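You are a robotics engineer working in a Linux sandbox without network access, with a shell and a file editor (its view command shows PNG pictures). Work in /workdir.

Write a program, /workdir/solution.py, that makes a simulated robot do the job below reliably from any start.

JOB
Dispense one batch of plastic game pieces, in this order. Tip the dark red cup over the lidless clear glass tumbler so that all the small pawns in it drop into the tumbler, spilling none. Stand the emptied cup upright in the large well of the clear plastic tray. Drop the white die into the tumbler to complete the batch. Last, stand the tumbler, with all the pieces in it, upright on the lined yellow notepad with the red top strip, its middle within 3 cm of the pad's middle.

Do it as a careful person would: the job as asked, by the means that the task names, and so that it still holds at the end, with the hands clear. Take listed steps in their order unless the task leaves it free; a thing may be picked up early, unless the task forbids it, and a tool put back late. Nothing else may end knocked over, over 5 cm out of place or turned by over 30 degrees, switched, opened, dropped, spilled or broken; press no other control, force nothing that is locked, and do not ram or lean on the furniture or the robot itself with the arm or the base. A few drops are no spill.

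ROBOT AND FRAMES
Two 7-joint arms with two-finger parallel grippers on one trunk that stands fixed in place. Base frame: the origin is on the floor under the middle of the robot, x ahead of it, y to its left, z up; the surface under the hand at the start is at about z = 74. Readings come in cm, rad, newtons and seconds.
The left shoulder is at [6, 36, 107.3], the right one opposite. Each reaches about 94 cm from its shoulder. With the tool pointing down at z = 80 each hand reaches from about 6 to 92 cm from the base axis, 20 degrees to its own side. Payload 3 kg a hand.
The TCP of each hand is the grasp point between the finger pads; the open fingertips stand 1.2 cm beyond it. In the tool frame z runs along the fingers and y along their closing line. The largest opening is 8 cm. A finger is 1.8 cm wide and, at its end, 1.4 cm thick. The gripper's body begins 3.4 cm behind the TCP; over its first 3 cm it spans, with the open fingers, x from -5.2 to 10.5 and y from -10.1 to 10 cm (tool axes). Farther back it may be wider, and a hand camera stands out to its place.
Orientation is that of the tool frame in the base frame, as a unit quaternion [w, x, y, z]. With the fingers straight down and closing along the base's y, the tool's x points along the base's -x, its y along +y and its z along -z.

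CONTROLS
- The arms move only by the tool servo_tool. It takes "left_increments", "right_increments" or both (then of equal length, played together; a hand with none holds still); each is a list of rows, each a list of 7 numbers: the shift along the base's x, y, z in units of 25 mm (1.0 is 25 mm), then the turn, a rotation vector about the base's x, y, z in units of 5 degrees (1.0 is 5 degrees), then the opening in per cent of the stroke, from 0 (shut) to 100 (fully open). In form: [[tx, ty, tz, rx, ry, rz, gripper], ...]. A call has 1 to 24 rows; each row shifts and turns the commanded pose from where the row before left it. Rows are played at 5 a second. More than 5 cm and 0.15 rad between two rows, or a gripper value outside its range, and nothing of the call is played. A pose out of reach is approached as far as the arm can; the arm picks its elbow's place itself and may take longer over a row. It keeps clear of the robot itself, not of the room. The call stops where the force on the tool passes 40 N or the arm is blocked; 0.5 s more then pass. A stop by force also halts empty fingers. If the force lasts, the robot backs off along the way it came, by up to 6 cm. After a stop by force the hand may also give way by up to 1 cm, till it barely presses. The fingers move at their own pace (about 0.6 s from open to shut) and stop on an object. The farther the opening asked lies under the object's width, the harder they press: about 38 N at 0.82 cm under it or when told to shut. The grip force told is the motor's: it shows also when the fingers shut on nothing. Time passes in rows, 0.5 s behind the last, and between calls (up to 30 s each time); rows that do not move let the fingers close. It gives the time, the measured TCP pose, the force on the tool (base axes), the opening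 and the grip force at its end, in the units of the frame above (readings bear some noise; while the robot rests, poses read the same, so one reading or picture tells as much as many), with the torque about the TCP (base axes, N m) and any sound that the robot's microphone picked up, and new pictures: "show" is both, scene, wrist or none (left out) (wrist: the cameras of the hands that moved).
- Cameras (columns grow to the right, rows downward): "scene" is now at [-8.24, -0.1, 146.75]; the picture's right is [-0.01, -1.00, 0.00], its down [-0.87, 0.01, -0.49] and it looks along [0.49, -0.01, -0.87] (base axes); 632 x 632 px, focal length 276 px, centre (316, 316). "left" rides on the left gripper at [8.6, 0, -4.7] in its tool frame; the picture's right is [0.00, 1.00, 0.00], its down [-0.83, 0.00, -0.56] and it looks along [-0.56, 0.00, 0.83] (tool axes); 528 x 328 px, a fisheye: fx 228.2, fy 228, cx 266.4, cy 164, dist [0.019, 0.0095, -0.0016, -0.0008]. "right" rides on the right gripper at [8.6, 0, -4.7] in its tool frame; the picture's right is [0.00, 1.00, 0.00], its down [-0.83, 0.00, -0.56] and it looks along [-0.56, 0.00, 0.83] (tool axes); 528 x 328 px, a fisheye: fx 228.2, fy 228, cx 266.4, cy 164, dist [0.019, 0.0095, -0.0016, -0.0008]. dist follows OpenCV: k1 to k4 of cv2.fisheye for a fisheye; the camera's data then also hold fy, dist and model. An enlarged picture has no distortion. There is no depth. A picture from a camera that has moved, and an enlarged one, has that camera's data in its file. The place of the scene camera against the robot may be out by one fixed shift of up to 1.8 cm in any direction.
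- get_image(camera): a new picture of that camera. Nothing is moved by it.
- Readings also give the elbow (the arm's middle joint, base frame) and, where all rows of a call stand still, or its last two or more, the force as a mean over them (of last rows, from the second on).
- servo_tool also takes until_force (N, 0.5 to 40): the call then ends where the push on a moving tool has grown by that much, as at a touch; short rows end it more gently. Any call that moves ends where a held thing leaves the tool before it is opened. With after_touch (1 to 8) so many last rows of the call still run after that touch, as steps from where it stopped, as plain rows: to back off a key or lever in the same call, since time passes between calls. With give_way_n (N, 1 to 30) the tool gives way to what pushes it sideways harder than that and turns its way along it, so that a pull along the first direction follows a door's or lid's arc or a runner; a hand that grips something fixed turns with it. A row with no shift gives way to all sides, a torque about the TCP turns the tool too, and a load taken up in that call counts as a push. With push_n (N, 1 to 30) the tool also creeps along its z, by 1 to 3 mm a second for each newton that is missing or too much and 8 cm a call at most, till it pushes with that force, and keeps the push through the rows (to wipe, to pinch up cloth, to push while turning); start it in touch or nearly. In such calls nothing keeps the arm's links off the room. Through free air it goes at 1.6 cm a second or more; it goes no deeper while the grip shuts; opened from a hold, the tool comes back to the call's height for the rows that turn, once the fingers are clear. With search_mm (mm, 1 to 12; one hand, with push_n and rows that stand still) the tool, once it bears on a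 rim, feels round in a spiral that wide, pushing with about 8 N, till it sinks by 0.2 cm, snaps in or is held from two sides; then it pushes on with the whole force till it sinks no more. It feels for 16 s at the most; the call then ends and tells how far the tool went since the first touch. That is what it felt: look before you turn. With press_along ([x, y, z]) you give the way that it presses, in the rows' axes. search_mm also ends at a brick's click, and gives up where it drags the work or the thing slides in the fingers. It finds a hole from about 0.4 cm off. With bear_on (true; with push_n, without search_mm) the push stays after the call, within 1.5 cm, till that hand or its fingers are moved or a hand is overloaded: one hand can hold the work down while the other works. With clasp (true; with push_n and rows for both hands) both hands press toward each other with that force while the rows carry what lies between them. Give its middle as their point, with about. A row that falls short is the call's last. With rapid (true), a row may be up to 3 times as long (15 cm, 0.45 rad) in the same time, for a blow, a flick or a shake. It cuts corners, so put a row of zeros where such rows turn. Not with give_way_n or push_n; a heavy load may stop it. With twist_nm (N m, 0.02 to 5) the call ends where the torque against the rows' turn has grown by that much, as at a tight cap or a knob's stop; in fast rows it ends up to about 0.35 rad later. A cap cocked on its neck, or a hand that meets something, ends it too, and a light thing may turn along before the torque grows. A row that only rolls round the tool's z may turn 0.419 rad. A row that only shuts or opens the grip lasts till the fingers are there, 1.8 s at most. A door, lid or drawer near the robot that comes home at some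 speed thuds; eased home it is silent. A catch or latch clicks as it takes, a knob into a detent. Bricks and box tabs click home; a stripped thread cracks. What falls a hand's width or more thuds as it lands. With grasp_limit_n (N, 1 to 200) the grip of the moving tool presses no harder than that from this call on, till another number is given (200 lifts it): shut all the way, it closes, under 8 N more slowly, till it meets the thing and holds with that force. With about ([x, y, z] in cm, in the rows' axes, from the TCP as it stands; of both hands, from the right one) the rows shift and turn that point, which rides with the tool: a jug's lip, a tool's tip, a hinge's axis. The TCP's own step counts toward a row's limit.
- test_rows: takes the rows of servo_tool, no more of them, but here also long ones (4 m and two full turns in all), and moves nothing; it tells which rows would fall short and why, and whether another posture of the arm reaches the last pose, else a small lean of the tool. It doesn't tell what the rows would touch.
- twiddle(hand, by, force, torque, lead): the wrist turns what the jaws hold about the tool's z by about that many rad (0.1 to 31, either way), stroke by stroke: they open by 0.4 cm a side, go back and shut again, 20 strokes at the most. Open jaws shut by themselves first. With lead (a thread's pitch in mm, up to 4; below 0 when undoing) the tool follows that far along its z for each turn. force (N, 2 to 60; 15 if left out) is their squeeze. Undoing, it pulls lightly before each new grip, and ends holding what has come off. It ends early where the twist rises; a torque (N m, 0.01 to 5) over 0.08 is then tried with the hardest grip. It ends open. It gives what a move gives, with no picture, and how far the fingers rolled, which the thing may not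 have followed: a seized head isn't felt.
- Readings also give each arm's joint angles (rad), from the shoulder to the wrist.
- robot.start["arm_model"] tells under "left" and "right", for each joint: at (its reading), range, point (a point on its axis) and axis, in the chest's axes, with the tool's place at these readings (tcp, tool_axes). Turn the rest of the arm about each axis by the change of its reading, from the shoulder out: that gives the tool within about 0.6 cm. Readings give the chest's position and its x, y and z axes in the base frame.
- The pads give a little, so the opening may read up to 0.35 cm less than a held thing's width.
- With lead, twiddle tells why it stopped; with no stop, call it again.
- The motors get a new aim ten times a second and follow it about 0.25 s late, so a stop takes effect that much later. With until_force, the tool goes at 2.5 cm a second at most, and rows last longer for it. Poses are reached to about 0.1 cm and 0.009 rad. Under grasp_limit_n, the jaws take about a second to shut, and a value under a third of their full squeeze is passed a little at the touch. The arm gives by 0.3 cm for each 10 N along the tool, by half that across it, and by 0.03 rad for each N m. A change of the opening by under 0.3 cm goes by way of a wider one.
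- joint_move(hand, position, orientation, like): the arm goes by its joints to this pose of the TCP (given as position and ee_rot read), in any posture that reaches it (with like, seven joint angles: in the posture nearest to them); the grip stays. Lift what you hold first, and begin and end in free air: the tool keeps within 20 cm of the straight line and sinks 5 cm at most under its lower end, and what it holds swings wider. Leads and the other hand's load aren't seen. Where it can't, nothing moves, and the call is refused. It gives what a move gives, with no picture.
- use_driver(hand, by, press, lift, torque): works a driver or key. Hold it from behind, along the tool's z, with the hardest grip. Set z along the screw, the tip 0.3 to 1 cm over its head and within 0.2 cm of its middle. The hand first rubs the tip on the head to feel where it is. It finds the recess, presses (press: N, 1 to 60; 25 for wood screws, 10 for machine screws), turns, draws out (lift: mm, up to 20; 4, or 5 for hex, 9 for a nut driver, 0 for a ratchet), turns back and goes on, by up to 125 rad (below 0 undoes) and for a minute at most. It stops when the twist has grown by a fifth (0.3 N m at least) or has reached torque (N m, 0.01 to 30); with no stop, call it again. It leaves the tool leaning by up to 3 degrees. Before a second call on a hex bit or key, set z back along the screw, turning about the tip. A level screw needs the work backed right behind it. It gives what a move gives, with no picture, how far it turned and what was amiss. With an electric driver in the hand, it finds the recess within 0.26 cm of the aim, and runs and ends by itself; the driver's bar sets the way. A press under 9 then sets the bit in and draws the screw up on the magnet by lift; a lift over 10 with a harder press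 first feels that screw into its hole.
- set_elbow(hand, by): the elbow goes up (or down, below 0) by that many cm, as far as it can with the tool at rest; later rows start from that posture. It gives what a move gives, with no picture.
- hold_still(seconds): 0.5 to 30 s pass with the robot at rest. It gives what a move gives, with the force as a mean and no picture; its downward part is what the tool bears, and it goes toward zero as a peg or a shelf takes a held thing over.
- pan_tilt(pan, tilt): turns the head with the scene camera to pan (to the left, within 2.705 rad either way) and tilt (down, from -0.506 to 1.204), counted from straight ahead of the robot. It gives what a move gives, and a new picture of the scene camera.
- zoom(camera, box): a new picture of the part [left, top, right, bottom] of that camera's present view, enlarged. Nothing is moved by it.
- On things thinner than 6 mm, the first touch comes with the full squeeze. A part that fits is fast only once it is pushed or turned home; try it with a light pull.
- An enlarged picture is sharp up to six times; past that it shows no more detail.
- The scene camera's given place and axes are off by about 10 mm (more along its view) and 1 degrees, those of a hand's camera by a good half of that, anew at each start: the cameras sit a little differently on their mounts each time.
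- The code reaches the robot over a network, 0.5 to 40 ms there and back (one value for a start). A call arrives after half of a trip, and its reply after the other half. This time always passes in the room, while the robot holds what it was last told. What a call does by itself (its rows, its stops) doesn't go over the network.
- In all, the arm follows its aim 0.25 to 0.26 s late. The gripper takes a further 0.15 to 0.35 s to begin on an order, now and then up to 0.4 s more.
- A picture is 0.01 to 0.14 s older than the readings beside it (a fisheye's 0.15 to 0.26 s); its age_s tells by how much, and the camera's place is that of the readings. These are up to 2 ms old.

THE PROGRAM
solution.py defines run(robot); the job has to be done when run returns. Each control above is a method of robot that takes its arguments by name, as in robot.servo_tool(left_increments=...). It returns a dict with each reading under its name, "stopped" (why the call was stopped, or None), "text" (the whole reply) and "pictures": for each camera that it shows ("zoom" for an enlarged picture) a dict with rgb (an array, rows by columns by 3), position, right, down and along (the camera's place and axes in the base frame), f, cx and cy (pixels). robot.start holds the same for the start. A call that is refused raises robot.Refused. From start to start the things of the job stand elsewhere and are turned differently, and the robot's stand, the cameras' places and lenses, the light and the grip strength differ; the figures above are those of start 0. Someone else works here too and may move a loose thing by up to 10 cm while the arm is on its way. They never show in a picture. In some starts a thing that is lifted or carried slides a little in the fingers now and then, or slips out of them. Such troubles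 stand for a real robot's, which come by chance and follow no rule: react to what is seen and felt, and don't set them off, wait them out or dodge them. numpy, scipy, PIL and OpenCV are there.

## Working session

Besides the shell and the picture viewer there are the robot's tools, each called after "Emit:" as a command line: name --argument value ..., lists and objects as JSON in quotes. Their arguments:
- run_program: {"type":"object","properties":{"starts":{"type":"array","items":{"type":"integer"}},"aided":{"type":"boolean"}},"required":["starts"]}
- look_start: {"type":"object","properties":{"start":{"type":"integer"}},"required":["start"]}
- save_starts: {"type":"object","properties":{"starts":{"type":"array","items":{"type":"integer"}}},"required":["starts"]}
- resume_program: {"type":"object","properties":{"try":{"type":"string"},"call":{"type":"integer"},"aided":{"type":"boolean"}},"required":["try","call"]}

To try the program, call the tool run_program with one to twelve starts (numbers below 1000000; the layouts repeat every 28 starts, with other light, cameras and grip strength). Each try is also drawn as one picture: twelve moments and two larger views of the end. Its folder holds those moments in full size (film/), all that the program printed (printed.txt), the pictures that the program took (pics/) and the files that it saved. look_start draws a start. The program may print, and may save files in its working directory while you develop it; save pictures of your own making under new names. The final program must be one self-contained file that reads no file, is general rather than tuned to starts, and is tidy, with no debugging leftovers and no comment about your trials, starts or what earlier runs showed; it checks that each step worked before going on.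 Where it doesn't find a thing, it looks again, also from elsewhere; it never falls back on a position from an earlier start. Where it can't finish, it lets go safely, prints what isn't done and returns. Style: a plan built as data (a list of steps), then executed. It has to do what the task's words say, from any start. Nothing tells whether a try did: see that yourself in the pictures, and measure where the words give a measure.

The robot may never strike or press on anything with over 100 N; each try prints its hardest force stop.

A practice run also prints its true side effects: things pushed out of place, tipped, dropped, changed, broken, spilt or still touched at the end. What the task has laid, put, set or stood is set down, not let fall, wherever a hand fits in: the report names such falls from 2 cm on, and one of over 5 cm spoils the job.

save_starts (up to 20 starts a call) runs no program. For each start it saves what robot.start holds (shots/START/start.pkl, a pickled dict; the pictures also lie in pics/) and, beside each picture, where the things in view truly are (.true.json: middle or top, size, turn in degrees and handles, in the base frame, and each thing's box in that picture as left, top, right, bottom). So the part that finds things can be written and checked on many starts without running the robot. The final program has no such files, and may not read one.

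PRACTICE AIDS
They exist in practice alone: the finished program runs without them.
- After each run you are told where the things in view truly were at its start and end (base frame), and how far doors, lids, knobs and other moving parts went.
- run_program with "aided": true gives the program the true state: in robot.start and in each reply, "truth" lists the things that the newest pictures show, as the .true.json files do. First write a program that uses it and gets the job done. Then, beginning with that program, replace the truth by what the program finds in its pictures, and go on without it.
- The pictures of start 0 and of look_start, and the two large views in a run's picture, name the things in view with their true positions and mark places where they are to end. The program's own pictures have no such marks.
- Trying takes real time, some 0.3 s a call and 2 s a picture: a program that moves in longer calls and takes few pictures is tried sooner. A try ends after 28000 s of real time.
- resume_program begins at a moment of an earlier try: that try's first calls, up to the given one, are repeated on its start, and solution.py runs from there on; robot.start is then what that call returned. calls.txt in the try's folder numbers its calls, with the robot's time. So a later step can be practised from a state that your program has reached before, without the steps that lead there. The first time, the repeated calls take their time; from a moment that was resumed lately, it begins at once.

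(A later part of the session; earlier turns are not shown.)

View /tmp/m0.png

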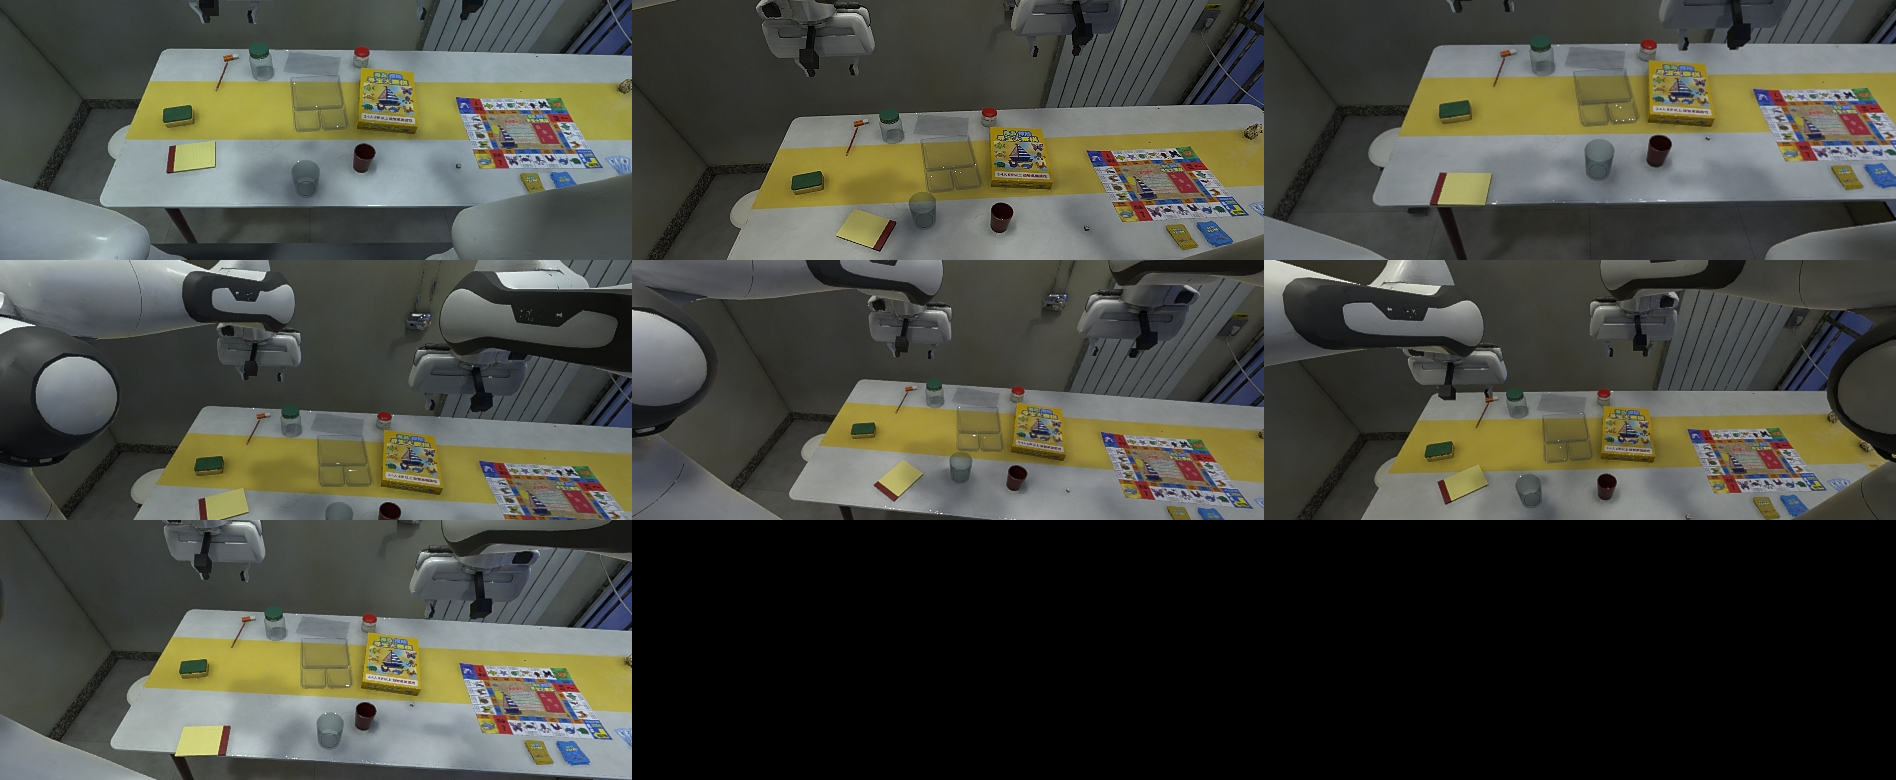

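```bash
cd /workdir; python3 - <<'E'
import json,pickle
seen=set()
for s in range(40):
    for c in ['scene','left','right']:
        for t in json.load(open(f'shots/{s}/pics/000_{c}.true.json'))['things']:
            if t['name'] not in seen:
                seen.add(t['name']); print(s,t)
for s in range(28):
    d=pickle.load(open(f'shots/{s}/start.pkl','rb'))
    p=d['pictures']['scene']
    print(s,d['left_position'],d['right_position'],d['left_ee_rot'],d['right_ee_rot'],d['head pan, tilt'],p['position'],p['f'],p['rgb'].shape,d['chest position'],d['pictures']['left']['f'],d['pictures']['left']['rgb'].shape)
from PIL import Image
W=Image.new('RGB',(480*4,300*4))
for i in range(16):
    im=Image.open(f'/workdir/shots/{7+i}/pics/000_scene.png').crop((80,130,560,430))
    W.paste(im,((i%4)*480,(i//4)*300))
W.save(f'/tmp/m.png')
E
```

```text
0 {'name': 'dice cup', 'centre': [42.0, -17.0, 77.8], 'size': [6.4, 6.2, 7.5], 'yaw': -90.0, 'tilt': 0, 'foot_top_z': [74.0, 81.5], 'box': [353, 263, 376, 293]}
0 {'name': 'tumbler', 'centre': [33.8, 0.5, 78.6], 'size': [8.0, 7.8, 9.2], 'yaw': 138.0, 'tilt': 0, 'foot_top_z': [74.0, 83.2], 'box': [291, 280, 320, 318]}
0 {'name': 'green pawn', 'centre': [40.9, -16.7, 74.9], 'size': [1.3, 1.3, 2.6], 'yaw': -18.0, 'tilt': 96, 'foot_top_z': [73.9, 76.0]}
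0 {'name': 'yellow pawn', 'centre': [42.1, -16.0, 74.9], 'size': [1.3, 1.3, 2.6], 'yaw': -95.0, 'tilt': 96, 'foot_top_z': [74.1, 75.7]}
0 {'name': 'red pawn', 'centre': [43.1, -16.8, 74.9], 'size': [1.3, 1.3, 2.6], 'yaw': 1.0, 'tilt': 96, 'foot_top_z': [73.9, 76.0]}
0 {'name': 'large tray well', 'top': [74.0, -3.1, 74.3], 'size': [17.2, 14.8], 'yaw': -85.0}
0 {'name': 'die', 'centre': [41.7, -48.1, 74.6], 'size': [1.3, 1.3, 1.3], 'yaw': -2.0, 'tilt': 0, 'foot_top_z': [74.0, 75.3]}
0 {'name': 'notepad', 'centre': [45.5, 37.5, 74.4], 'size': [10.5, 14.8, 0.8], 'yaw': 9.0, 'tilt': 0, 'foot_top_z': [74.0, 74.8], 'box': [166, 261, 216, 294]}
0 {'name': 'game box lid', 'centre': [69.9, -28.4, 77.7], 'handles': [[56.7, -26.8, 77.7]], 'moves': 'turns', 'axis': [0.12, 0.99, 0.0], 'pivot': [84.4, -30.2, 77.7], 'now': -0.0, 'shut_open': [0.0, 150.0], 'box': [358, 188, 418, 247]}
0 {'name': 'game box', 'centre': [70.5, -28.5, 75.8], 'size': [20.0, 28.0, 3.6], 'yaw': -97.0, 'tilt': 0, 'foot_top_z': [74.0, 77.6], 'box': [357, 192, 418, 254]}
1 {'name': 'jar lid', 'centre': [86.0, 18.0, 84.4], 'size': [7.2, 7.1, 1.5], 'yaw': -90.0, 'tilt': 0, 'foot_top_z': [83.6, 85.1], 'box': [247, 229, 267, 243]}
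9 {'name': 'sponge', 'centre': [62.0, 50.0, 75.6], 'corners': [[65.9, 46.2, 74.3], [64.0, 55.0, 74.3], [58.2, 53.8, 74.3], [60.0, 45.0, 76.9]], 'top_z': 77.2, 'box': [215, 307, 244, 324]}
11 {'name': 'clear game tray', 'centre': [74.0, 6.5, 75.3], 'size': [18.6, 26.2, 2.6], 'yaw': -85.0, 'tilt': 0, 'foot_top_z': [74.0, 76.6], 'box': [309, 222, 367, 278]}
37 {'name': 'token jar', 'centre': [86.0, 23.0, 79.4], 'size': [8.4, 8.4, 10.8], 'yaw': -90.0, 'tilt': 0, 'foot_top_z': [74.0, 84.8], 'box': [266, 183, 292, 213]}
0 [49.48, 15.48, 115.58] [52.09, -28.91, 115.05] [0.0, 0.0, 1.0, 0.0] [0.0, 0.0, 1.0, 0.0] [-0.012, 1.063] [-8.2400e+00 -1.0000e-01  1.4675e+02] 275.6 (632, 632, 3) [-0.01, 0.0, 107.3] 228.2 (328, 528, 3)
1 [55.82, 22.69, 117.52] [55.06, -25.28, 120.5] [0.0, 0.0, 1.0, 0.0] [0.0, 0.0, 1.0, 0.0] [-0.049, 0.881] [ -6.65  -0.48 148.4 ] 289.5 (632, 632, 3) [0.0, -0.0, 107.29] 228.2 (328, 528, 3)
2 [52.52, 17.49, 117.71] [47.56, -23.81, 112.9] [0.0, 0.0, 1.0, 0.0] [0.0, 0.0, 1.0, 0.0] [-0.024, 0.991] [ -7.57  -0.21 147.37] 318.5 (632, 632, 3) [-0.01, -0.01, 107.31] 228.2 (328, 528, 3)
3 [63.19, 20.1, 114.54] [47.04, -23.45, 118.21] [0.0, 0.0, 1.0, 0.0] [0.0, 0.0, 1.0, 0.0] [0.066, 0.75] [ -5.72   0.71 149.73] 294.2 (632, 632, 3) [-0.01, -0.0, 107.3] 228.2 (328, 528, 3)
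4 [57.48, 16.98, 115.95] [56.23, -32.52, 119.64] [0.0, 0.0, 1.0, 0.0] [0.0, 0.0, 1.0, 0.0] [0.115, 0.852] [ -6.47   1.14 148.69] 248.5 (632, 632, 3) [-0.02, 0.01, 107.28] 228.2 (328, 528, 3)
5 [47.94, 24.15, 111.83] [56.93, -15.86, 117.58] [0.0, 0.0, 1.0, 0.0] [0.0, 0.0, 1.0, 0.0] [-0.037, 0.869] [ -6.56  -0.36 148.51] 257.5 (632, 632, 3) [0.01, -0.01, 107.3] 228.2 (328, 528, 3)
6 [57.13, 25.45, 116.38] [47.51, -25.19, 115.06] [0.0, 0.0, 1.0, 0.0] [0.0, 0.0, 1.0, 0.0] [0.072, 0.922] [ -6.99   0.67 148.  ] 280.0 (632, 632, 3) [0.01, -0.01, 107.28] 228.2 (328, 528, 3)
7 [46.32, 22.29, 115.91] [49.83, -18.0, 121.25] [0.0, 0.0, 1.0, 0.0] [0.0, 0.0, 1.0, 0.0] [0.014, 0.89] [-6.710e+00  1.400e-01  1.483e+02] 254.5 (632, 632, 3) [0.0, -0.01, 107.32] 228.2 (328, 528, 3)
8 [49.47, 26.61, 116.56] [56.95, -21.8, 116.66] [0.0, 0.0, 1.0, 0.0] [0.0, 0.0, 1.0, 0.0] [-0.028, 0.871] [ -6.56  -0.27 148.5 ] 275.2 (632, 632, 3) [-0.02, -0.01, 107.3] 228.2 (328, 528, 3)
9 [50.15, 27.92, 112.57] [59.04, -20.9, 119.62] [0.0, 0.0, 1.0, 0.0] [0.0, 0.0, 1.0, 0.0] [0.209, 0.771] [ -6.06   2.19 149.51] 266.8 (632, 632, 3) [-0.02, 0.0, 107.3] 228.2 (328, 528, 3)
10 [50.25, 24.14, 122.08] [57.73, -13.07, 119.18] [0.0, 0.0, 1.0, 0.0] [0.0, 0.0, 1.0, 0.0] [0.183, 0.93] [ -7.2    1.71 147.92] 325.7 (632, 632, 3) [0.01, -0.0, 107.29] 228.2 (328, 528, 3)
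11 [60.99, 17.55, 115.19] [53.3, -30.64, 120.54] [0.0, 0.0, 1.0, 0.0] [0.0, 0.0, 1.0, 0.0] [0.143, 0.927] [ -7.11   1.34 147.97] 305.4 (632, 632, 3) [-0.02, -0.0, 107.29] 228.2 (328, 528, 3)
12 [47.87, 24.25, 118.41] [51.55, -16.34, 120.36] [0.0, 0.0, 1.0, 0.0] [0.0, 0.0, 1.0, 0.0] [-0.054, 0.892] [ -6.74  -0.52 148.3 ] 249.2 (632, 632, 3) [-0.0, 0.01, 107.28] 228.2 (328, 528, 3)
13 [58.2, 30.67, 112.15] [66.34, -18.69, 114.32] [0.0, 0.0, 1.0, 0.0] [0.0, 0.0, 1.0, 0.0] [0.108, 0.745] [ -5.72   1.16 149.79] 297.4 (632, 632, 3) [-0.02, -0.0, 107.31] 228.2 (328, 528, 3)
14 [55.97, 27.05, 121.83] [57.25, -32.53, 115.71] [0.0, 0.0, 1.0, 0.0] [0.0, 0.0, 1.0, 0.0] [0.14, 0.962] [ -7.4    1.27 147.63] 326.1 (632, 632, 3) [0.0, -0.0, 107.31] 228.2 (328, 528, 3)
15 [61.45, 24.31, 116.85] [56.73, -28.45, 117.31] [0.0, 0.0, 1.0, 0.0] [0.0, 0.0, 1.0, 0.0] [-0.028, 0.881] [ -6.64  -0.27 148.4 ] 307.0 (632, 632, 3) [-0.01, 0.0, 107.32] 228.2 (328, 528, 3)
16 [53.42, 22.57, 112.15] [60.06, -21.61, 115.89] [0.0, 0.0, 1.0, 0.0] [0.0, 0.0, 1.0, 0.0] [0.175, 0.949] [ -7.34   1.6  147.75] 261.9 (632, 632, 3) [-0.01, 0.02, 107.28] 228.2 (328, 528, 3)
17 [58.9, 18.05, 119.66] [49.97, -26.76, 117.09] [0.0, 0.0, 1.0, 0.0] [0.0, 0.0, 1.0, 0.0] [0.175, 0.813] [ -6.28   1.77 149.07] 318.8 (632, 632, 3) [-0.01, -0.0, 107.29] 228.2 (328, 528, 3)
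18 [57.51, 12.47, 121.01] [53.45, -31.08, 120.46] [0.0, 0.0, 1.0, 0.0] [0.0, 0.0, 1.0, 0.0] [-0.166, 0.703] [ -5.54  -1.8  150.24] 266.6 (632, 632, 3) [-0.0, -0.02, 107.31] 228.2 (328, 528, 3)
19 [45.88, 28.95, 120.73] [63.13, -16.03, 115.62] [0.0, 0.0, 1.0, 0.0] [0.0, 0.0, 1.0, 0.0] [0.072, 1.031] [ -7.95   0.6  147.03] 240.6 (632, 632, 3) [-0.0, -0.01, 107.29] 228.2 (328, 528, 3)
20 [61.03, 21.67, 119.52] [61.71, -28.48, 116.28] [0.0, 0.0, 1.0, 0.0] [0.0, 0.0, 1.0, 0.0] [0.098, 0.953] [ -7.27   0.9  147.72] 246.3 (632, 632, 3) [-0.01, 0.0, 107.29] 228.2 (328, 528, 3)
21 [57.55, 25.28, 118.32] [52.26, -20.66, 116.24] [0.0, 0.0, 1.0, 0.0] [0.0, 0.0, 1.0, 0.0] [0.12, 0.74] [ -5.71   1.29 149.84] 265.8 (632, 632, 3) [0.01, 0.01, 107.31] 228.2 (328, 528, 3)
22 [45.41, 31.52, 116.54] [48.07, -6.65, 113.43] [0.0, 0.0, 1.0, 0.0] [0.0, 0.0, 1.0, 0.0] [0.187, 0.785] [ -6.11   1.95 149.36] 238.4 (632, 632, 3) [-0.0, -0.0, 107.3] 228.2 (328, 528, 3)
23 [56.41, 27.28, 119.84] [48.7, -21.31, 116.95] [0.0, 0.0, 1.0, 0.0] [0.0, 0.0, 1.0, 0.0] [-0.065, 1.096] [ -8.56  -0.5  146.5 ] 238.1 (632, 632, 3) [-0.0, -0.02, 107.29] 228.2 (328, 528, 3)
24 [53.08, 17.79, 119.68] [51.63, -22.74, 114.37] [0.0, 0.0, 1.0, 0.0] [0.0, 0.0, 1.0, 0.0] [0.169, 0.935] [ -7.21   1.57 147.88] 282.9 (632, 632, 3) [-0.01, -0.0, 107.3] 228.2 (328, 528, 3)
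25 [57.64, 14.18, 118.34] [60.37, -27.03, 117.93] [0.0, 0.0, 1.0, 0.0] [0.0, 0.0, 1.0, 0.0] [-0.023, 0.77] [ -5.83  -0.23 149.53] 257.0 (632, 632, 3) [0.01, -0.01, 107.3] 228.2 (328, 528, 3)
26 [50.09, 15.13, 115.03] [43.09, -34.63, 119.5] [0.0, 0.0, 1.0, 0.0] [0.0, 0.0, 1.0, 0.0] [-0.133, 0.836] [ -6.38  -1.34 148.84] 299.4 (632, 632, 3) [-0.01, -0.0, 107.29] 228.2 (328, 528, 3)
27 [49.19, 24.65, 120.59] [54.67, -11.01, 113.73] [0.0, 0.0, 1.0, 0.0] [0.0, 0.0, 1.0, 0.0] [0.312, 0.785] [ -6.43   3.21 149.36] 318.0 (632, 632, 3) [-0.0, -0.02, 107.3] 228.2 (328, 528, 3)
```

View /tmp/m.png

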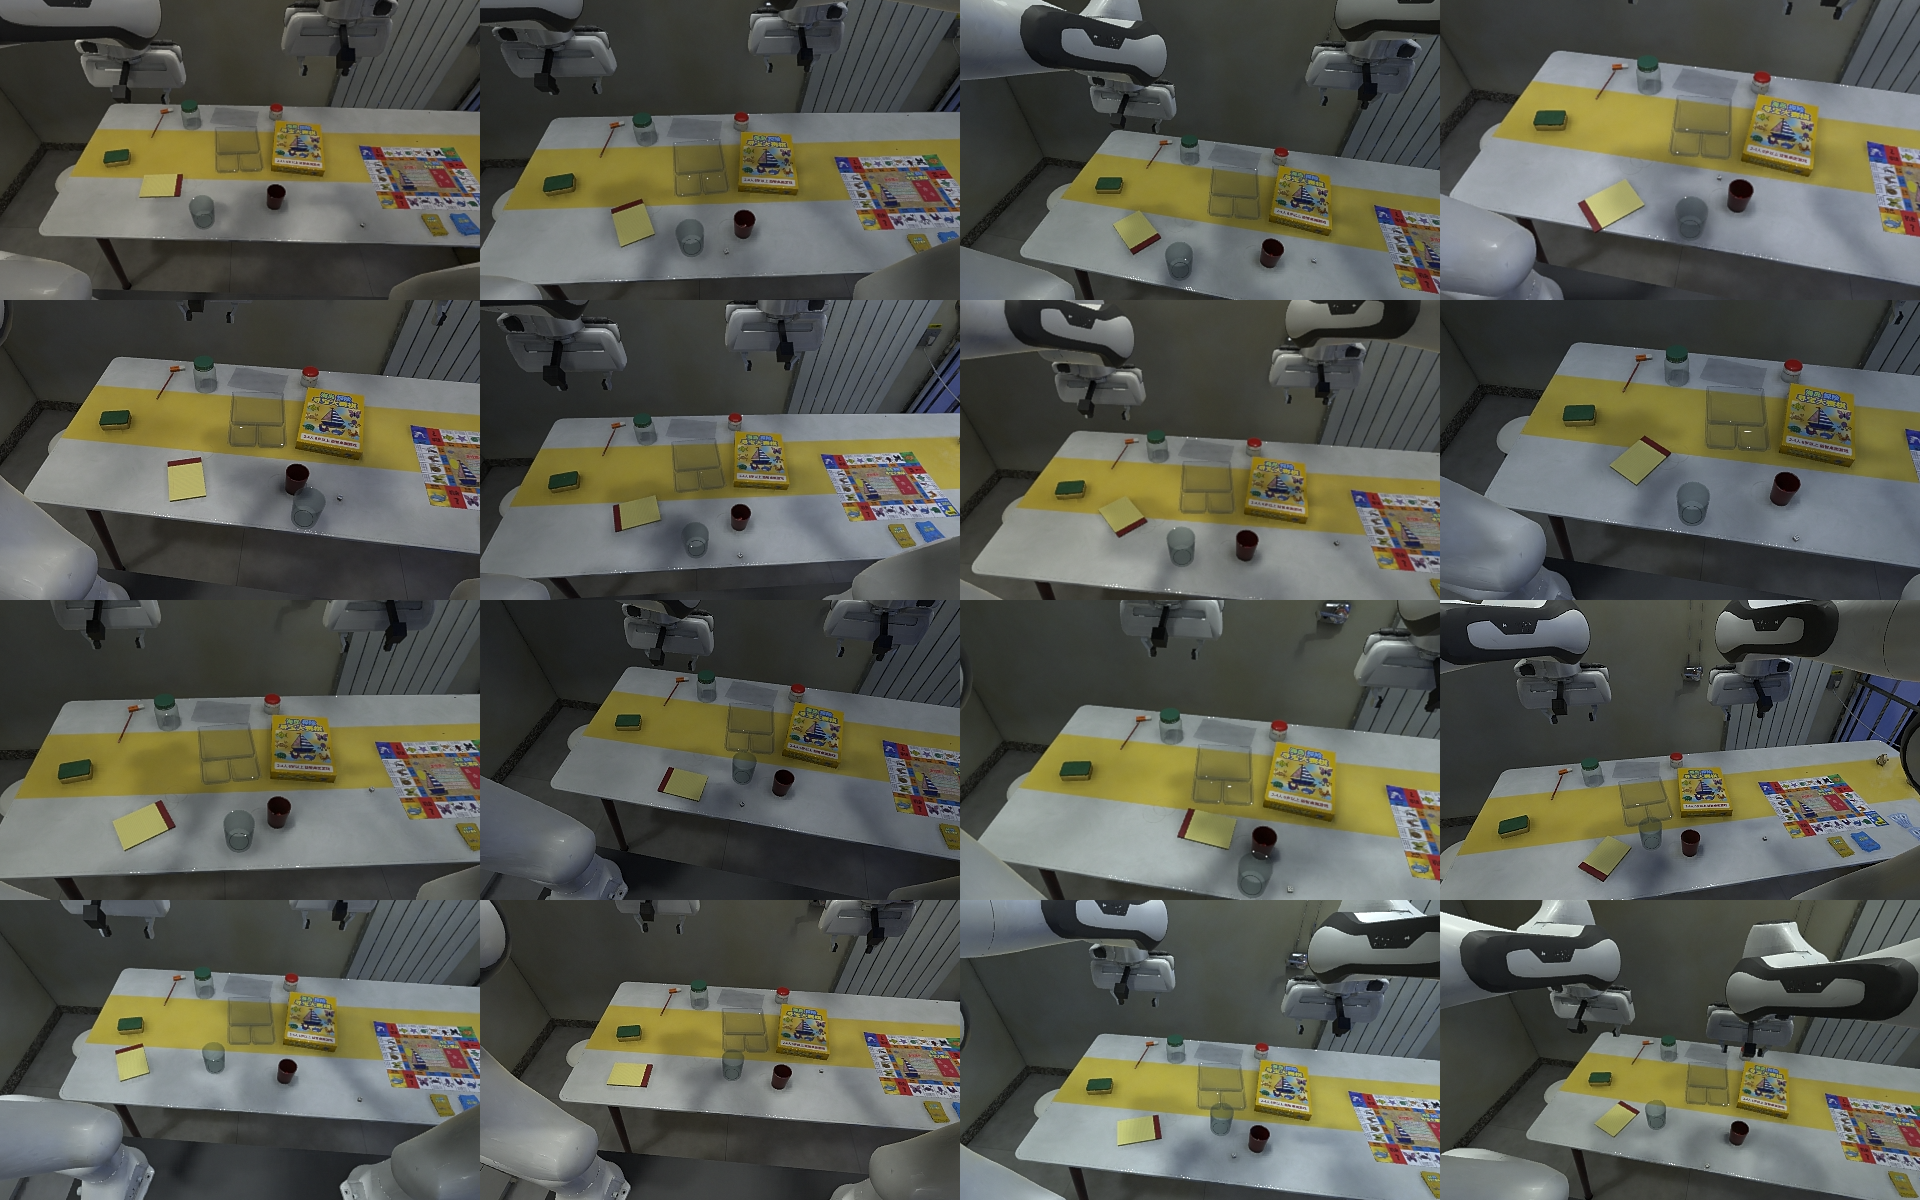

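```bash
cd /workdir; cat > solution.py <<'E'
import numpy as np, pickle
from scipy.spatial.transform import Rotation as Rot
def proj(p,X):
    d=np.asarray(X,float)-p['position']
    x,y,z=d@p['right'],d@p['down'],d@p['along']
    if p.get('model')=='fisheye':
        r=np.hypot(x,y); th=np.arctan2(r,z); k=p['dist']
        td=th*(1+k[0]*th**2+k[1]*th**4+k[2]*th**6+k[3]*th**8)
        return np.array([p['cx']+p['f']*td*x/r,p['cy']+p['fy']*td*y/r])
    return np.array([p['cx']+p['f']*x/z,p['cy']+p['f']*y/z])
def run(robot):
    s=robot.start
    print(s.keys()); print(s['truth'])
    T={t['name']:t for t in s['truth']} if isinstance(s['truth'],list) else {t['name']:t for t in s['truth']['things']}
    p=s['pictures']['scene']
    for n,h in [('dice cup',26),('tumbler',26),('die',26),('notepad',40),('large tray well',50)]:
        c=T[n].get('centre',T[n].get('top'))
        u=proj(p,c)
        r=robot.zoom(camera='scene',box=[int(u[0]-h),int(u[1]-h),int(u[0]+h),int(u[1]+h)])
        z=r['pictures']['zoom']
        print(n,{a:(b.shape if a=='rgb' else b) for a,b in z.items()}, r['time_s'] if 'time_s' in r else None)
    print(r['text'])
    r=robot.zoom(camera='scene',box=[160,160,480,330])
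    print({a:(b.shape if a=='rgb' else b) for a,b in r['pictures']['zoom'].items()})
    cur=np.array(s['right_position'])
    for n,off in [('dice cup',[0,0,18]),('tumbler',[0,0,18]),('large tray well',[-8,0,25]),('die',[0,0,10])]:
        c=np.array(T[n].get('centre',T[n].get('top')))+off
        d=(c-cur); k=int(np.ceil(np.linalg.norm(d)/3))
        rows=[list(d/k/2.5)+[0,0,0,100] for _ in range(k)]
        t=robot.test_rows(right_increments=rows); print(t)
        r=robot.servo_tool(right_increments=rows,show='wrist')
        print(r['text'],r.keys())
        cur=c
        w=r['pictures']['right']
        u=proj(w,c-off)
        r=robot.zoom(camera='right',box=[max(0,int(u[0]-90)),max(0,int(u[1]-90)),int(u[0]+90),min(328,int(u[1]+90))])
        print({a:(b.shape if a=='rgb' else b) for a,b in r['pictures']['zoom'].items()})
E
```

```text
(no output)
```

Emit:
run_program --starts '[0]' --aided true

```text
start 0: the program ran to its end; ended at 11 s after 18 calls; force stops 0; side effects: none; picture: runs/003_start0/film.png
truly, at the start (base frame, cm): dice cup middle [42.0, -17.0, 77.8], turned -90.0 degrees; tumbler middle [33.8, 0.5, 78.6], turned 138.0 degrees; green pawn middle [40.9, -16.7, 74.9], turned -18.0 degrees; yellow pawn middle [42.1, -16.0, 74.9], turned -95.0 degrees; red pawn middle [43.1, -16.8, 74.9], turned 1.0 degrees; large tray well top [74.0, -3.1, 74.3], turned -85.0 degrees; die middle [41.7, -48.1, 74.6], turned -2.0 degrees; notepad middle [45.5, 37.5, 74.4], turned 9.0 degrees; game box lid middle [69.9, -28.4, 77.7], turned to -0.0 degrees (shut 0.0, open 150.0); game box middle [70.5, -28.5, 75.8], turned -97.0 degrees
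truly, at the end (base frame, cm): dice cup middle [42.0, -17.0, 77.8], turned -90.0 degrees; tumbler middle [33.8, 0.5, 78.6], turned 138.0 degrees; large tray well top [74.0, -3.1, 74.3], turned -85.0 degrees; die middle [41.7, -48.1, 74.6], turned -2.0 degrees; notepad middle [45.5, 37.5, 74.4], turned 9.0 degrees; yellow-backed silver whale card middle [35.3, -69.6, 74.6], its own corners [[31.7, -67.3, 74.6], [32.0, -72.3, 74.6], [39.0, -72.0, 74.6], [38.7, -67.0, 74.6]], 100% lying open; yellow-backed white egret card middle [35.4, -69.7, 74.5], its own corners [[31.7, -67.4, 74.5], [32.0, -72.4, 74.5], [39.0, -71.9, 74.5], [38.7, -66.9, 74.5]], 100% lying open; yellow-backed golden moth card middle [35.1, -69.7, 74.4], its own corners [[31.4, -67.3, 74.4], [31.7, -72.3, 74.4], [38.7, -72.0, 74.4], [38.4, -67.0, 74.4]], 100% lying open; yellow-backed red crane card middle [35.3, -69.8, 74.5], its own corners [[31.7, -67.4, 74.5], [31.8, -72.4, 74.5], [38.8, -72.1, 74.5], [38.7, -67.1, 74.5]], 100% lying open; yellow-backed night moth card middle [35.0, -69.7, 74.3], its own corners [[31.2, -67.5, 74.3], [31.7, -72.5, 74.3], [38.7, -71.8, 74.3], [38.2, -66.8, 74.3]], 100% lying open; yellow-backed sand crab card middle [34.8, -69.9, 74.2], its own corners [[31.1, -67.5, 74.2], [31.4, -72.5, 74.2], [38.4, -72.2, 74.2], [38.1, -67.2, 74.2]], 100% lying open; yellow-backed starfish card middle [35.7, -70.3, 74.2], its own corners [[32.2, -67.6, 74.2], [32.1, -72.6, 74.2], [39.1, -72.9, 74.2], [39.2, -67.9, 74.2]], 100% lying open; yellow-backed purple crab card middle [34.4, -69.9, 74.0], its own corners [[30.5, -67.9, 74.0], [31.2, -72.8, 74.0], [38.2, -71.8, 74.0], [37.5, -66.9, 74.0]], 100% lying open; yellow-backed turtle card middle [34.6, -70.1, 74.1], its own corners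 [[30.6, -68.3, 74.1], [31.6, -73.2, 74.1], [38.5, -71.8, 74.1], [37.5, -66.9, 74.1]], 100% lying open; game board middle [57.1, -75.1, 74.1], its own corners [[41.1, -55.0, 74.0], [41.1, -95.1, 74.3], [73.0, -95.1, 74.6], [73.0, -55.0, 74.9]], 100% lying open; blue-backed green snail card middle [35.6, -79.2, 74.2], its own corners [[32.2, -76.5, 74.2], [31.9, -81.5, 74.2], [38.9, -81.9, 74.2], [39.2, -77.0, 74.2]], 100% lying open
truly, parts that move: game box lid turns from 0 (shut) to 150 (open) degrees: -0 at the start, -0 to -0 on the way, -0 at the end; dial turns from 0 (shut) to 355 (open) degrees: 0 at the start, 0 to 0 on the way, 0 at the end
], 'handles': [[56.7, -26.8, 77.7]], 'moves': 'turns', 'axis': [0.12, 0.99, 0.0], 'pivot': [84.4, -30.2, 77.7], 'now': -0.0, 'shut_open': [0.0, 150.0]}, {'name': 'game box', 'centre': [70.5, -28.5, 75.8], 'size': [20.0, 28.0, 3.6], 'yaw': -97.0, 'tilt': 0, 'foot_top_z': [74.0, 77.6]}, {'name': 'token jar', 'centre': [86.0, 18.0, 79.4], 'size': [8.4, 8.4, 10.8], 'yaw': -90.0, 'tilt': 0, 'foot_top_z': [74.0, 84.8]}, {'name': 'clear torn wrapper', 'centre': [92.5, -1.5, 74.2], 'corners': [[100.6, 8.3, 74.0], [87.9, 10.3, 74.4], [84.4, -11.3, 74.0], [97.2, -13.3, 74.4]], 'top_z': 74.5, 'own_corners': [[87.9, 10.3, 74.4], [84.4, -11.3, 74.0], [97.2, -13.3, 74.4], [100.6, 8.3, 74.0]], 'lies_open': 1.0}, {'name': 'dial', 'centre': [93.0, -21.0, 78.8], 'moves': 'turns', 'axis': [0.0, 0.0, -1.0], 'pivot': [93.0, -21.0, 77.9], 'now': 0.0, 'shut_open': [0.0, 355.0]}, {'name': 'kitchen timer', 'centre': [93.0, -21.0, 75.7], 'size': [6.2, 6.2, 3.4], 'yaw': -82.0, 'tilt': 0, 'foot_top_z': [74.0, 77.4]}], 'pictures': {}}
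time_s: 11.3
left_position: [49.48, 15.5, 115.58]
left_ee_rot: [0.0, 0.0, 1.0, 0.0]
left_force: [-0.2, -0.1, 0.5]
left_moment: [-0.02, 0.01, 0.0]
left_width: 8.0
left_grip_force: 0.0
left_joint angles: [0.286, -0.253, 0.141, 2.126, 0.037, 1.267, 0.412]
left_elbow: [5.73, 34.79, 140.11]
right_position: [41.82, -48.34, 84.49]
right_ee_rot: [0.001, 0.0, 1.0, 0.001]
right_force: [-1.0, 0.3, 0.4]
right_moment: [-0.06, -0.03, -0.03]
right_width: 8.0
right_grip_force: 0.1
right_joint angles: [-0.302, 0.016, -0.028, 2.793, 0.009, 0.333, -0.34]
right_elbow: [14.23, -38.95, 138.72]
right joints allow a turn about the tool's z of: [2.269, -3.316]
chest position: [-0.01, 0.01, 107.3]
chest axes: [[1.0, 0.0, 0.0], [0.0, 1.0, -0.0001], [0.0, 0.0001, 1.0]]
head pan, tilt: [-0.012, 1.063] dict_keys(['stopped', 'text', 'time_s', 'left_position', 'left_ee_rot', 'left_force', 'left_moment', 'left_width', 'left_grip_force', 'left_joint angles', 'left_elbow', 'right_position', 'right_ee_rot', 'right_force', 'right_moment', 'right_width', 'right_grip_force', 'right_joint angles', 'right_elbow', "right joints allow a turn about the tool's z of", 'chest position', 'chest axes', 'head pan, tilt', 'truth', 'pictures'])
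{'position': array([ 33.2 , -48.33,  89.26]), 'right': array([-0.0011,  1.    ,  0.0021]), 'down': array([ 8.260e-01, -2.000e-04,  5.637e-01]), 'along': array([ 0.5637,  0.0023, -0.826 ]), 'f': 589.7, 'cx': 258.6, 'cy': 318.3, 'age_s': 0.213, 'rgb': (528, 528, 3)}
```

```bash
cd /workdir; ls runs/003_start0 runs/003_start0/pics; cat runs/003_start0/calls.txt; cut -c1-400 runs/003_start0/printed.txt | grep -v "^left_\|^chest\|^head" | head -60; python3 - <<'E'
from PIL import Image
import glob
fs=sorted(glob.glob('runs/003_start0/pics/*zoom*.png'))
W=Image.new('RGB',(632*3,632*2))
for i,f in enumerate(fs[:6]):
    W.paste(Image.open(f),((i%3)*632,(i//3)*632))
W.save('/tmp/m.png')
W=Image.new('RGB',(528*4,528+328))
for i,f in enumerate(fs[6:]):
    W.paste(Image.open(f),(i*528,0))
for i,f in enumerate(sorted(glob.glob('runs/003_start0/pics/*right*.png'))[-4:]):
    W.paste(Image.open(f),(i*528,528))
W.save('/tmp/m2.png')
E
```

```text
runs/003_start0:
calls.txt
film
film.png
pics
printed.txt
solution.py

runs/003_start0/pics:
000_left.json
000_left.png
000_right.json
000_right.png
000_scene.json
000_scene.png
001_zoom.json
001_zoom.png
002_zoom.json
002_zoom.png
003_zoom.json
003_zoom.png
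004_zoom.json
004_zoom.png
005_zoom.json
005_zoom.png
006_zoom.json
006_zoom.png
008_right.json
008_right.png
009_zoom.json
009_zoom.png
011_right.json
011_right.png
012_zoom.json
012_zoom.png
014_right.json
014_right.png
016_zoom.json
016_zoom.png
018_right.json
018_right.png
019_zoom.json
019_zoom.png
1 0.0 s zoom
2 0.1 s zoom
3 0.1 s zoom
4 0.1 s zoom
5 0.1 s zoom
6 0.1 s zoom
7 0.2 s test_rows
8 2.5 s servo_tool
9 2.5 s zoom
10 2.5 s test_rows
11 4.4 s servo_tool
12 4.5 s zoom
13 4.5 s test_rows
14 7.2 s servo_tool
15 7.2 s zoom
16 7.2 s test_rows
17 11.3 s servo_tool
18 11.3 s zoom
dict_keys(['stopped', 'text', 'time_s', 'left_position', 'left_ee_rot', 'left_force', 'left_moment', 'left_width', 'left_grip_force', 'left_joint angles', 'left_elbow', 'right_position', 'right_ee_rot', 'right_force', 'right_moment', 'right_width', 'right_grip_force', 'right_joint angles', 'right_elbow', 'chest position', 'chest axes', 'head pan, tilt', 'truth', 'pictures', 'arm_model'])
[{'name': 'dice cup', 'centre': [42.0, -17.0, 77.8], 'size': [6.4, 6.2, 7.5], 'yaw': -90.0, 'tilt': 0, 'foot_top_z': [74.0, 81.5]}, {'name': 'tumbler', 'centre': [33.8, 0.5, 78.6], 'size': [8.0, 7.8, 9.2], 'yaw': 138.0, 'tilt': 0, 'foot_top_z': [74.0, 83.2]}, {'name': 'green pawn', 'centre': [40.9, -16.7, 74.9], 'size': [1.3, 1.3, 2.6], 'yaw': -18.0, 'tilt': 96, 'foot_top_z': [73.9, 76.0]}, {'name
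dice cup {'position': array([-8.2400e+00, -1.0000e-01,  1.4675e+02]), 'right': array([-0.0125, -0.9999,  0.    ]), 'down': array([-0.8741,  0.0109, -0.4857]), 'along': array([ 0.4856, -0.0061, -0.8741]), 'f': 3350.0, 'cx': -316.0, 'cy': 741.4, 'age_s': 0.115, 'rgb': (632, 632, 3)} None
tumbler {'position': array([-8.2400e+00, -1.0000e-01,  1.4675e+02]), 'right': array([-0.0125, -0.9999,  0.    ]), 'down': array([-0.8741,  0.0109, -0.4857]), 'along': array([ 0.4856, -0.0061, -0.8741]), 'f': 3350.0, 'cx': 364.6, 'cy': 474.0, 'age_s': 0.112, 'rgb': (632, 632, 3)} None
die {'position': array([-8.2400e+00, -1.0000e-01,  1.4675e+02]), 'right': array([-0.0125, -0.9999,  0.    ]), 'down': array([-0.8741,  0.0109, -0.4857]), 'along': array([ 0.4856, -0.0061, -0.8741]), 'f': 3350.0, 'cx': -1494.9, 'cy': 668.5, 'age_s': 0.108, 'rgb': (632, 632, 3)} None
notepad {'position': array([-8.2400e+00, -1.0000e-01,  1.4675e+02]), 'right': array([-0.0125, -0.9999,  0.    ]), 'down': array([-0.8741,  0.0109, -0.4857]), 'along': array([ 0.4856, -0.0061, -0.8741]), 'f': 2177.5, 'cx': 1256.1, 'cy': 600.4, 'age_s': 0.128, 'rgb': (632, 632, 3)} None
large tray well {'position': array([-8.2400e+00, -1.0000e-01,  1.4675e+02]), 'right': array([-0.0125, -0.9999,  0.    ]), 'down': array([-0.8741,  0.0109, -0.4857]), 'along': array([ 0.4856, -0.0061, -0.8741]), 'f': 1742.0, 'cx': 284.4, 'cy': 941.7, 'age_s': 0.115, 'rgb': (632, 632, 3)} None
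6.32 times; it has an f, cx and cy of its own
{'position': array([-8.2400e+00, -1.0000e-01,  1.4675e+02]), 'right': array([-0.0125, -0.9999,  0.    ]), 'down': array([-0.8741,  0.0109, -0.4857]), 'along': array([ 0.4856, -0.0061, -0.8741]), 'f': 544.4, 'cx': 308.1, 'cy': 456.2, 'age_s': 0.101, 'rgb': (632, 632, 3)}
{'stopped': None, 'text': 'every row is in reach', 'every row is in reach': '', 'truth': [{'name': 'dice cup', 'centre': [42.0, -17.0, 77.8], 'size': [6.4, 6.2, 7.5], 'yaw': -90.0, 'tilt': 0, 'foot_top_z': [74.0, 81.5]}, {'name': 'tumbler', 'centre': [33.8, 0.5, 78.6], 'size': [8.0, 7.8, 9.2], 'yaw': 138.0, 'tilt': 0, 'foot_top_z': [74.0, 83.2]}, {'name': 'green pawn', 'centre': [40.9, -16.7, 74.9
time_s: 2.5
right_position: [42.01, -17.08, 95.84]
right_ee_rot: [0.0, 0.001, 1.0, -0.001]
right_force: [-1.0, -0.7, 0.6]
right_moment: [0.04, 0.02, 0.02]
right_width: 8.0
right_grip_force: 0.0
right_joint angles: [0.213, -0.253, 0.283, 2.665, 0.103, 0.724, 0.408]
right_elbow: [5.25, -34.17, 140.14]
right joints allow a turn about the tool's z of: [1.745, -4.189]
{'position': array([ 33.38, -17.05, 100.63]), 'right': array([ 5.0e-04,  1.0e+00, -1.1e-03]), 'down': array([8.262e-01, 3.000e-04, 5.635e-01]), 'along': array([ 0.5635, -0.0012, -0.8262]), 'f': 550.0, 'cx': 261.9, 'cy': 432.1, 'age_s': 0.189, 'rgb': (528, 528, 3)}
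{'stopped': None, 'text': 'every row is in reach', 'every row is in reach': '', 'truth': [{'name': 'dice cup', 'centre': [42.0, -17.0, 77.8], 'size': [6.4, 6.2, 7.5], 'yaw': -90.0, 'tilt': 0, 'foot_top_z': [74.0, 81.5]}, {'name': 'tumbler', 'centre': [33.8, 0.5, 78.6], 'size': [8.0, 7.8, 9.2], 'yaw': 138.0, 'tilt': 0, 'foot_top_z': [74.0, 83.2]}, {'name': 'green pawn', 'centre': [40.9, -16.7, 74.9
time_s: 4.4
right_position: [33.76, 0.49, 96.44]
right_ee_rot: [0.001, 0.001, 1.0, -0.002]
right_force: [0.1, -0.1, -0.5]
right_moment: [0.0, -0.01, 0.01]
right_width: 8.0
right_grip_force: 0.1
right_joint angles: [0.372, -0.124, 0.553, 2.496, 0.091, 0.754, 0.855]
right_elbow: [7.19, -30.9, 139.68]
right joints allow a turn about the tool's z of: [1.222, -4.538]
{'position': array([ 25.16,   0.53, 101.19]), 'right': array([ 3.0e-04,  1.0e+00, -2.6e-03]), 'down': array([0.826 , 0.0012, 0.5637]), 'along': array([ 0.5637, -0.0023, -0.826 ]), 'f': 551.3, 'cx': 265.2, 'cy': 429.1, 'age_s': 0.197, 'rgb': (528, 528, 3)}
{'stopped': None, 'text': 'every row is in reach', 'every row is in reach': '', 'truth': [{'name': 'dice cup', 'centre': [42.0, -17.0, 77.8], 'size': [6.4, 6.2, 7.5], 'yaw': -90.0, 'tilt': 0, 'foot_top_z': [74.0, 81.5]}, {'name': 'tumbler', 'centre': [33.8, 0.5, 78.6], 'size': [8.0, 7.8, 9.2], 'yaw': 138.0, 'tilt': 0, 'foot_top_z': [74.0, 83.2]}, {'name': 'large tray well', 'top': [74.0, -3.1, 74.
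time_s: 7.2
right_position: [65.91, -3.14, 99.38]
right_ee_rot: [-0.001, 0.0, 1.0, 0.0]
right_force: [0.2, 0.9, 1.2]
right_moment: [-0.01, -0.05, 0.03]
right_width: 8.0
right_grip_force: 0.1
right_joint angles: [0.23, 0.506, 0.328, 1.588, -0.178, 1.079, 0.604]
right_elbow: [27.31, -28.29, 131.23]
right joints allow a turn about the tool's z of: [1.571, -4.538]
{'position': array([ 57.36,  -3.13, 104.17]), 'right': array([-8.e-04,  1.e+00, -3.e-04]), 'down': array([0.8275, 0.0009, 0.5614]), 'along': array([ 5.614e-01,  2.000e-04, -8.275e-01]), 'f': 586.8, 'cx': 265.1, 'cy': 327.6, 'age_s': 0.191, 'rgb': (528, 528, 3)}
{'stopped': None, 'text': 'every row is in reach', 'every row is in reach': '', 'truth': [{'name': 'dice cup', 'centre': [42.0, -17.0, 77.8], 'size': [6.4, 6.2, 7.5], 'yaw': -90.0, 'tilt': 0, 'foot_top_z': [74.0, 81.5]}, {'name': 'tumbler', 'centre': [33.8, 0.5, 78.6], 'size': [8.0, 7.8, 9.2], 'yaw': 138.0, 'tilt': 0, 'foot_top_z': [74.0, 83.2]}, {'name': 'large tray well', 'top': [74.0, -3.1, 74.
time_s: 11.3
right_position: [41.82, -48.34, 84.49]
right_ee_rot: [0.001, 0.0, 1.0, 0.001]
right_force: [-1.0, 0.3, 0.4]
right_moment: [-0.06, -0.03, -0.03]
right_width: 8.0
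right_grip_force: 0.1
right_joint angles: [-0.302, 0.016, -0.028, 2.793, 0.009, 0.333, -0.34]
right_elbow: [14.23, -38.95, 138.72]
right joints allow a turn about the tool's z of: [2.269, -3.316]
{'position': array([ 33.2 , -48.33,  89.26]), 'right': array([-0.0011,  1.    ,  0.0021]), 'down': array([ 8.260e-01, -2.000e-04,  5.637e-01]), 'along': array([ 0.5637,  0.0023, -0.826 ]), 'f': 589.7, 'cx': 258.6, 'cy': 318.3, 'age_s': 0.213, 'rgb': (528, 528, 3)}
```

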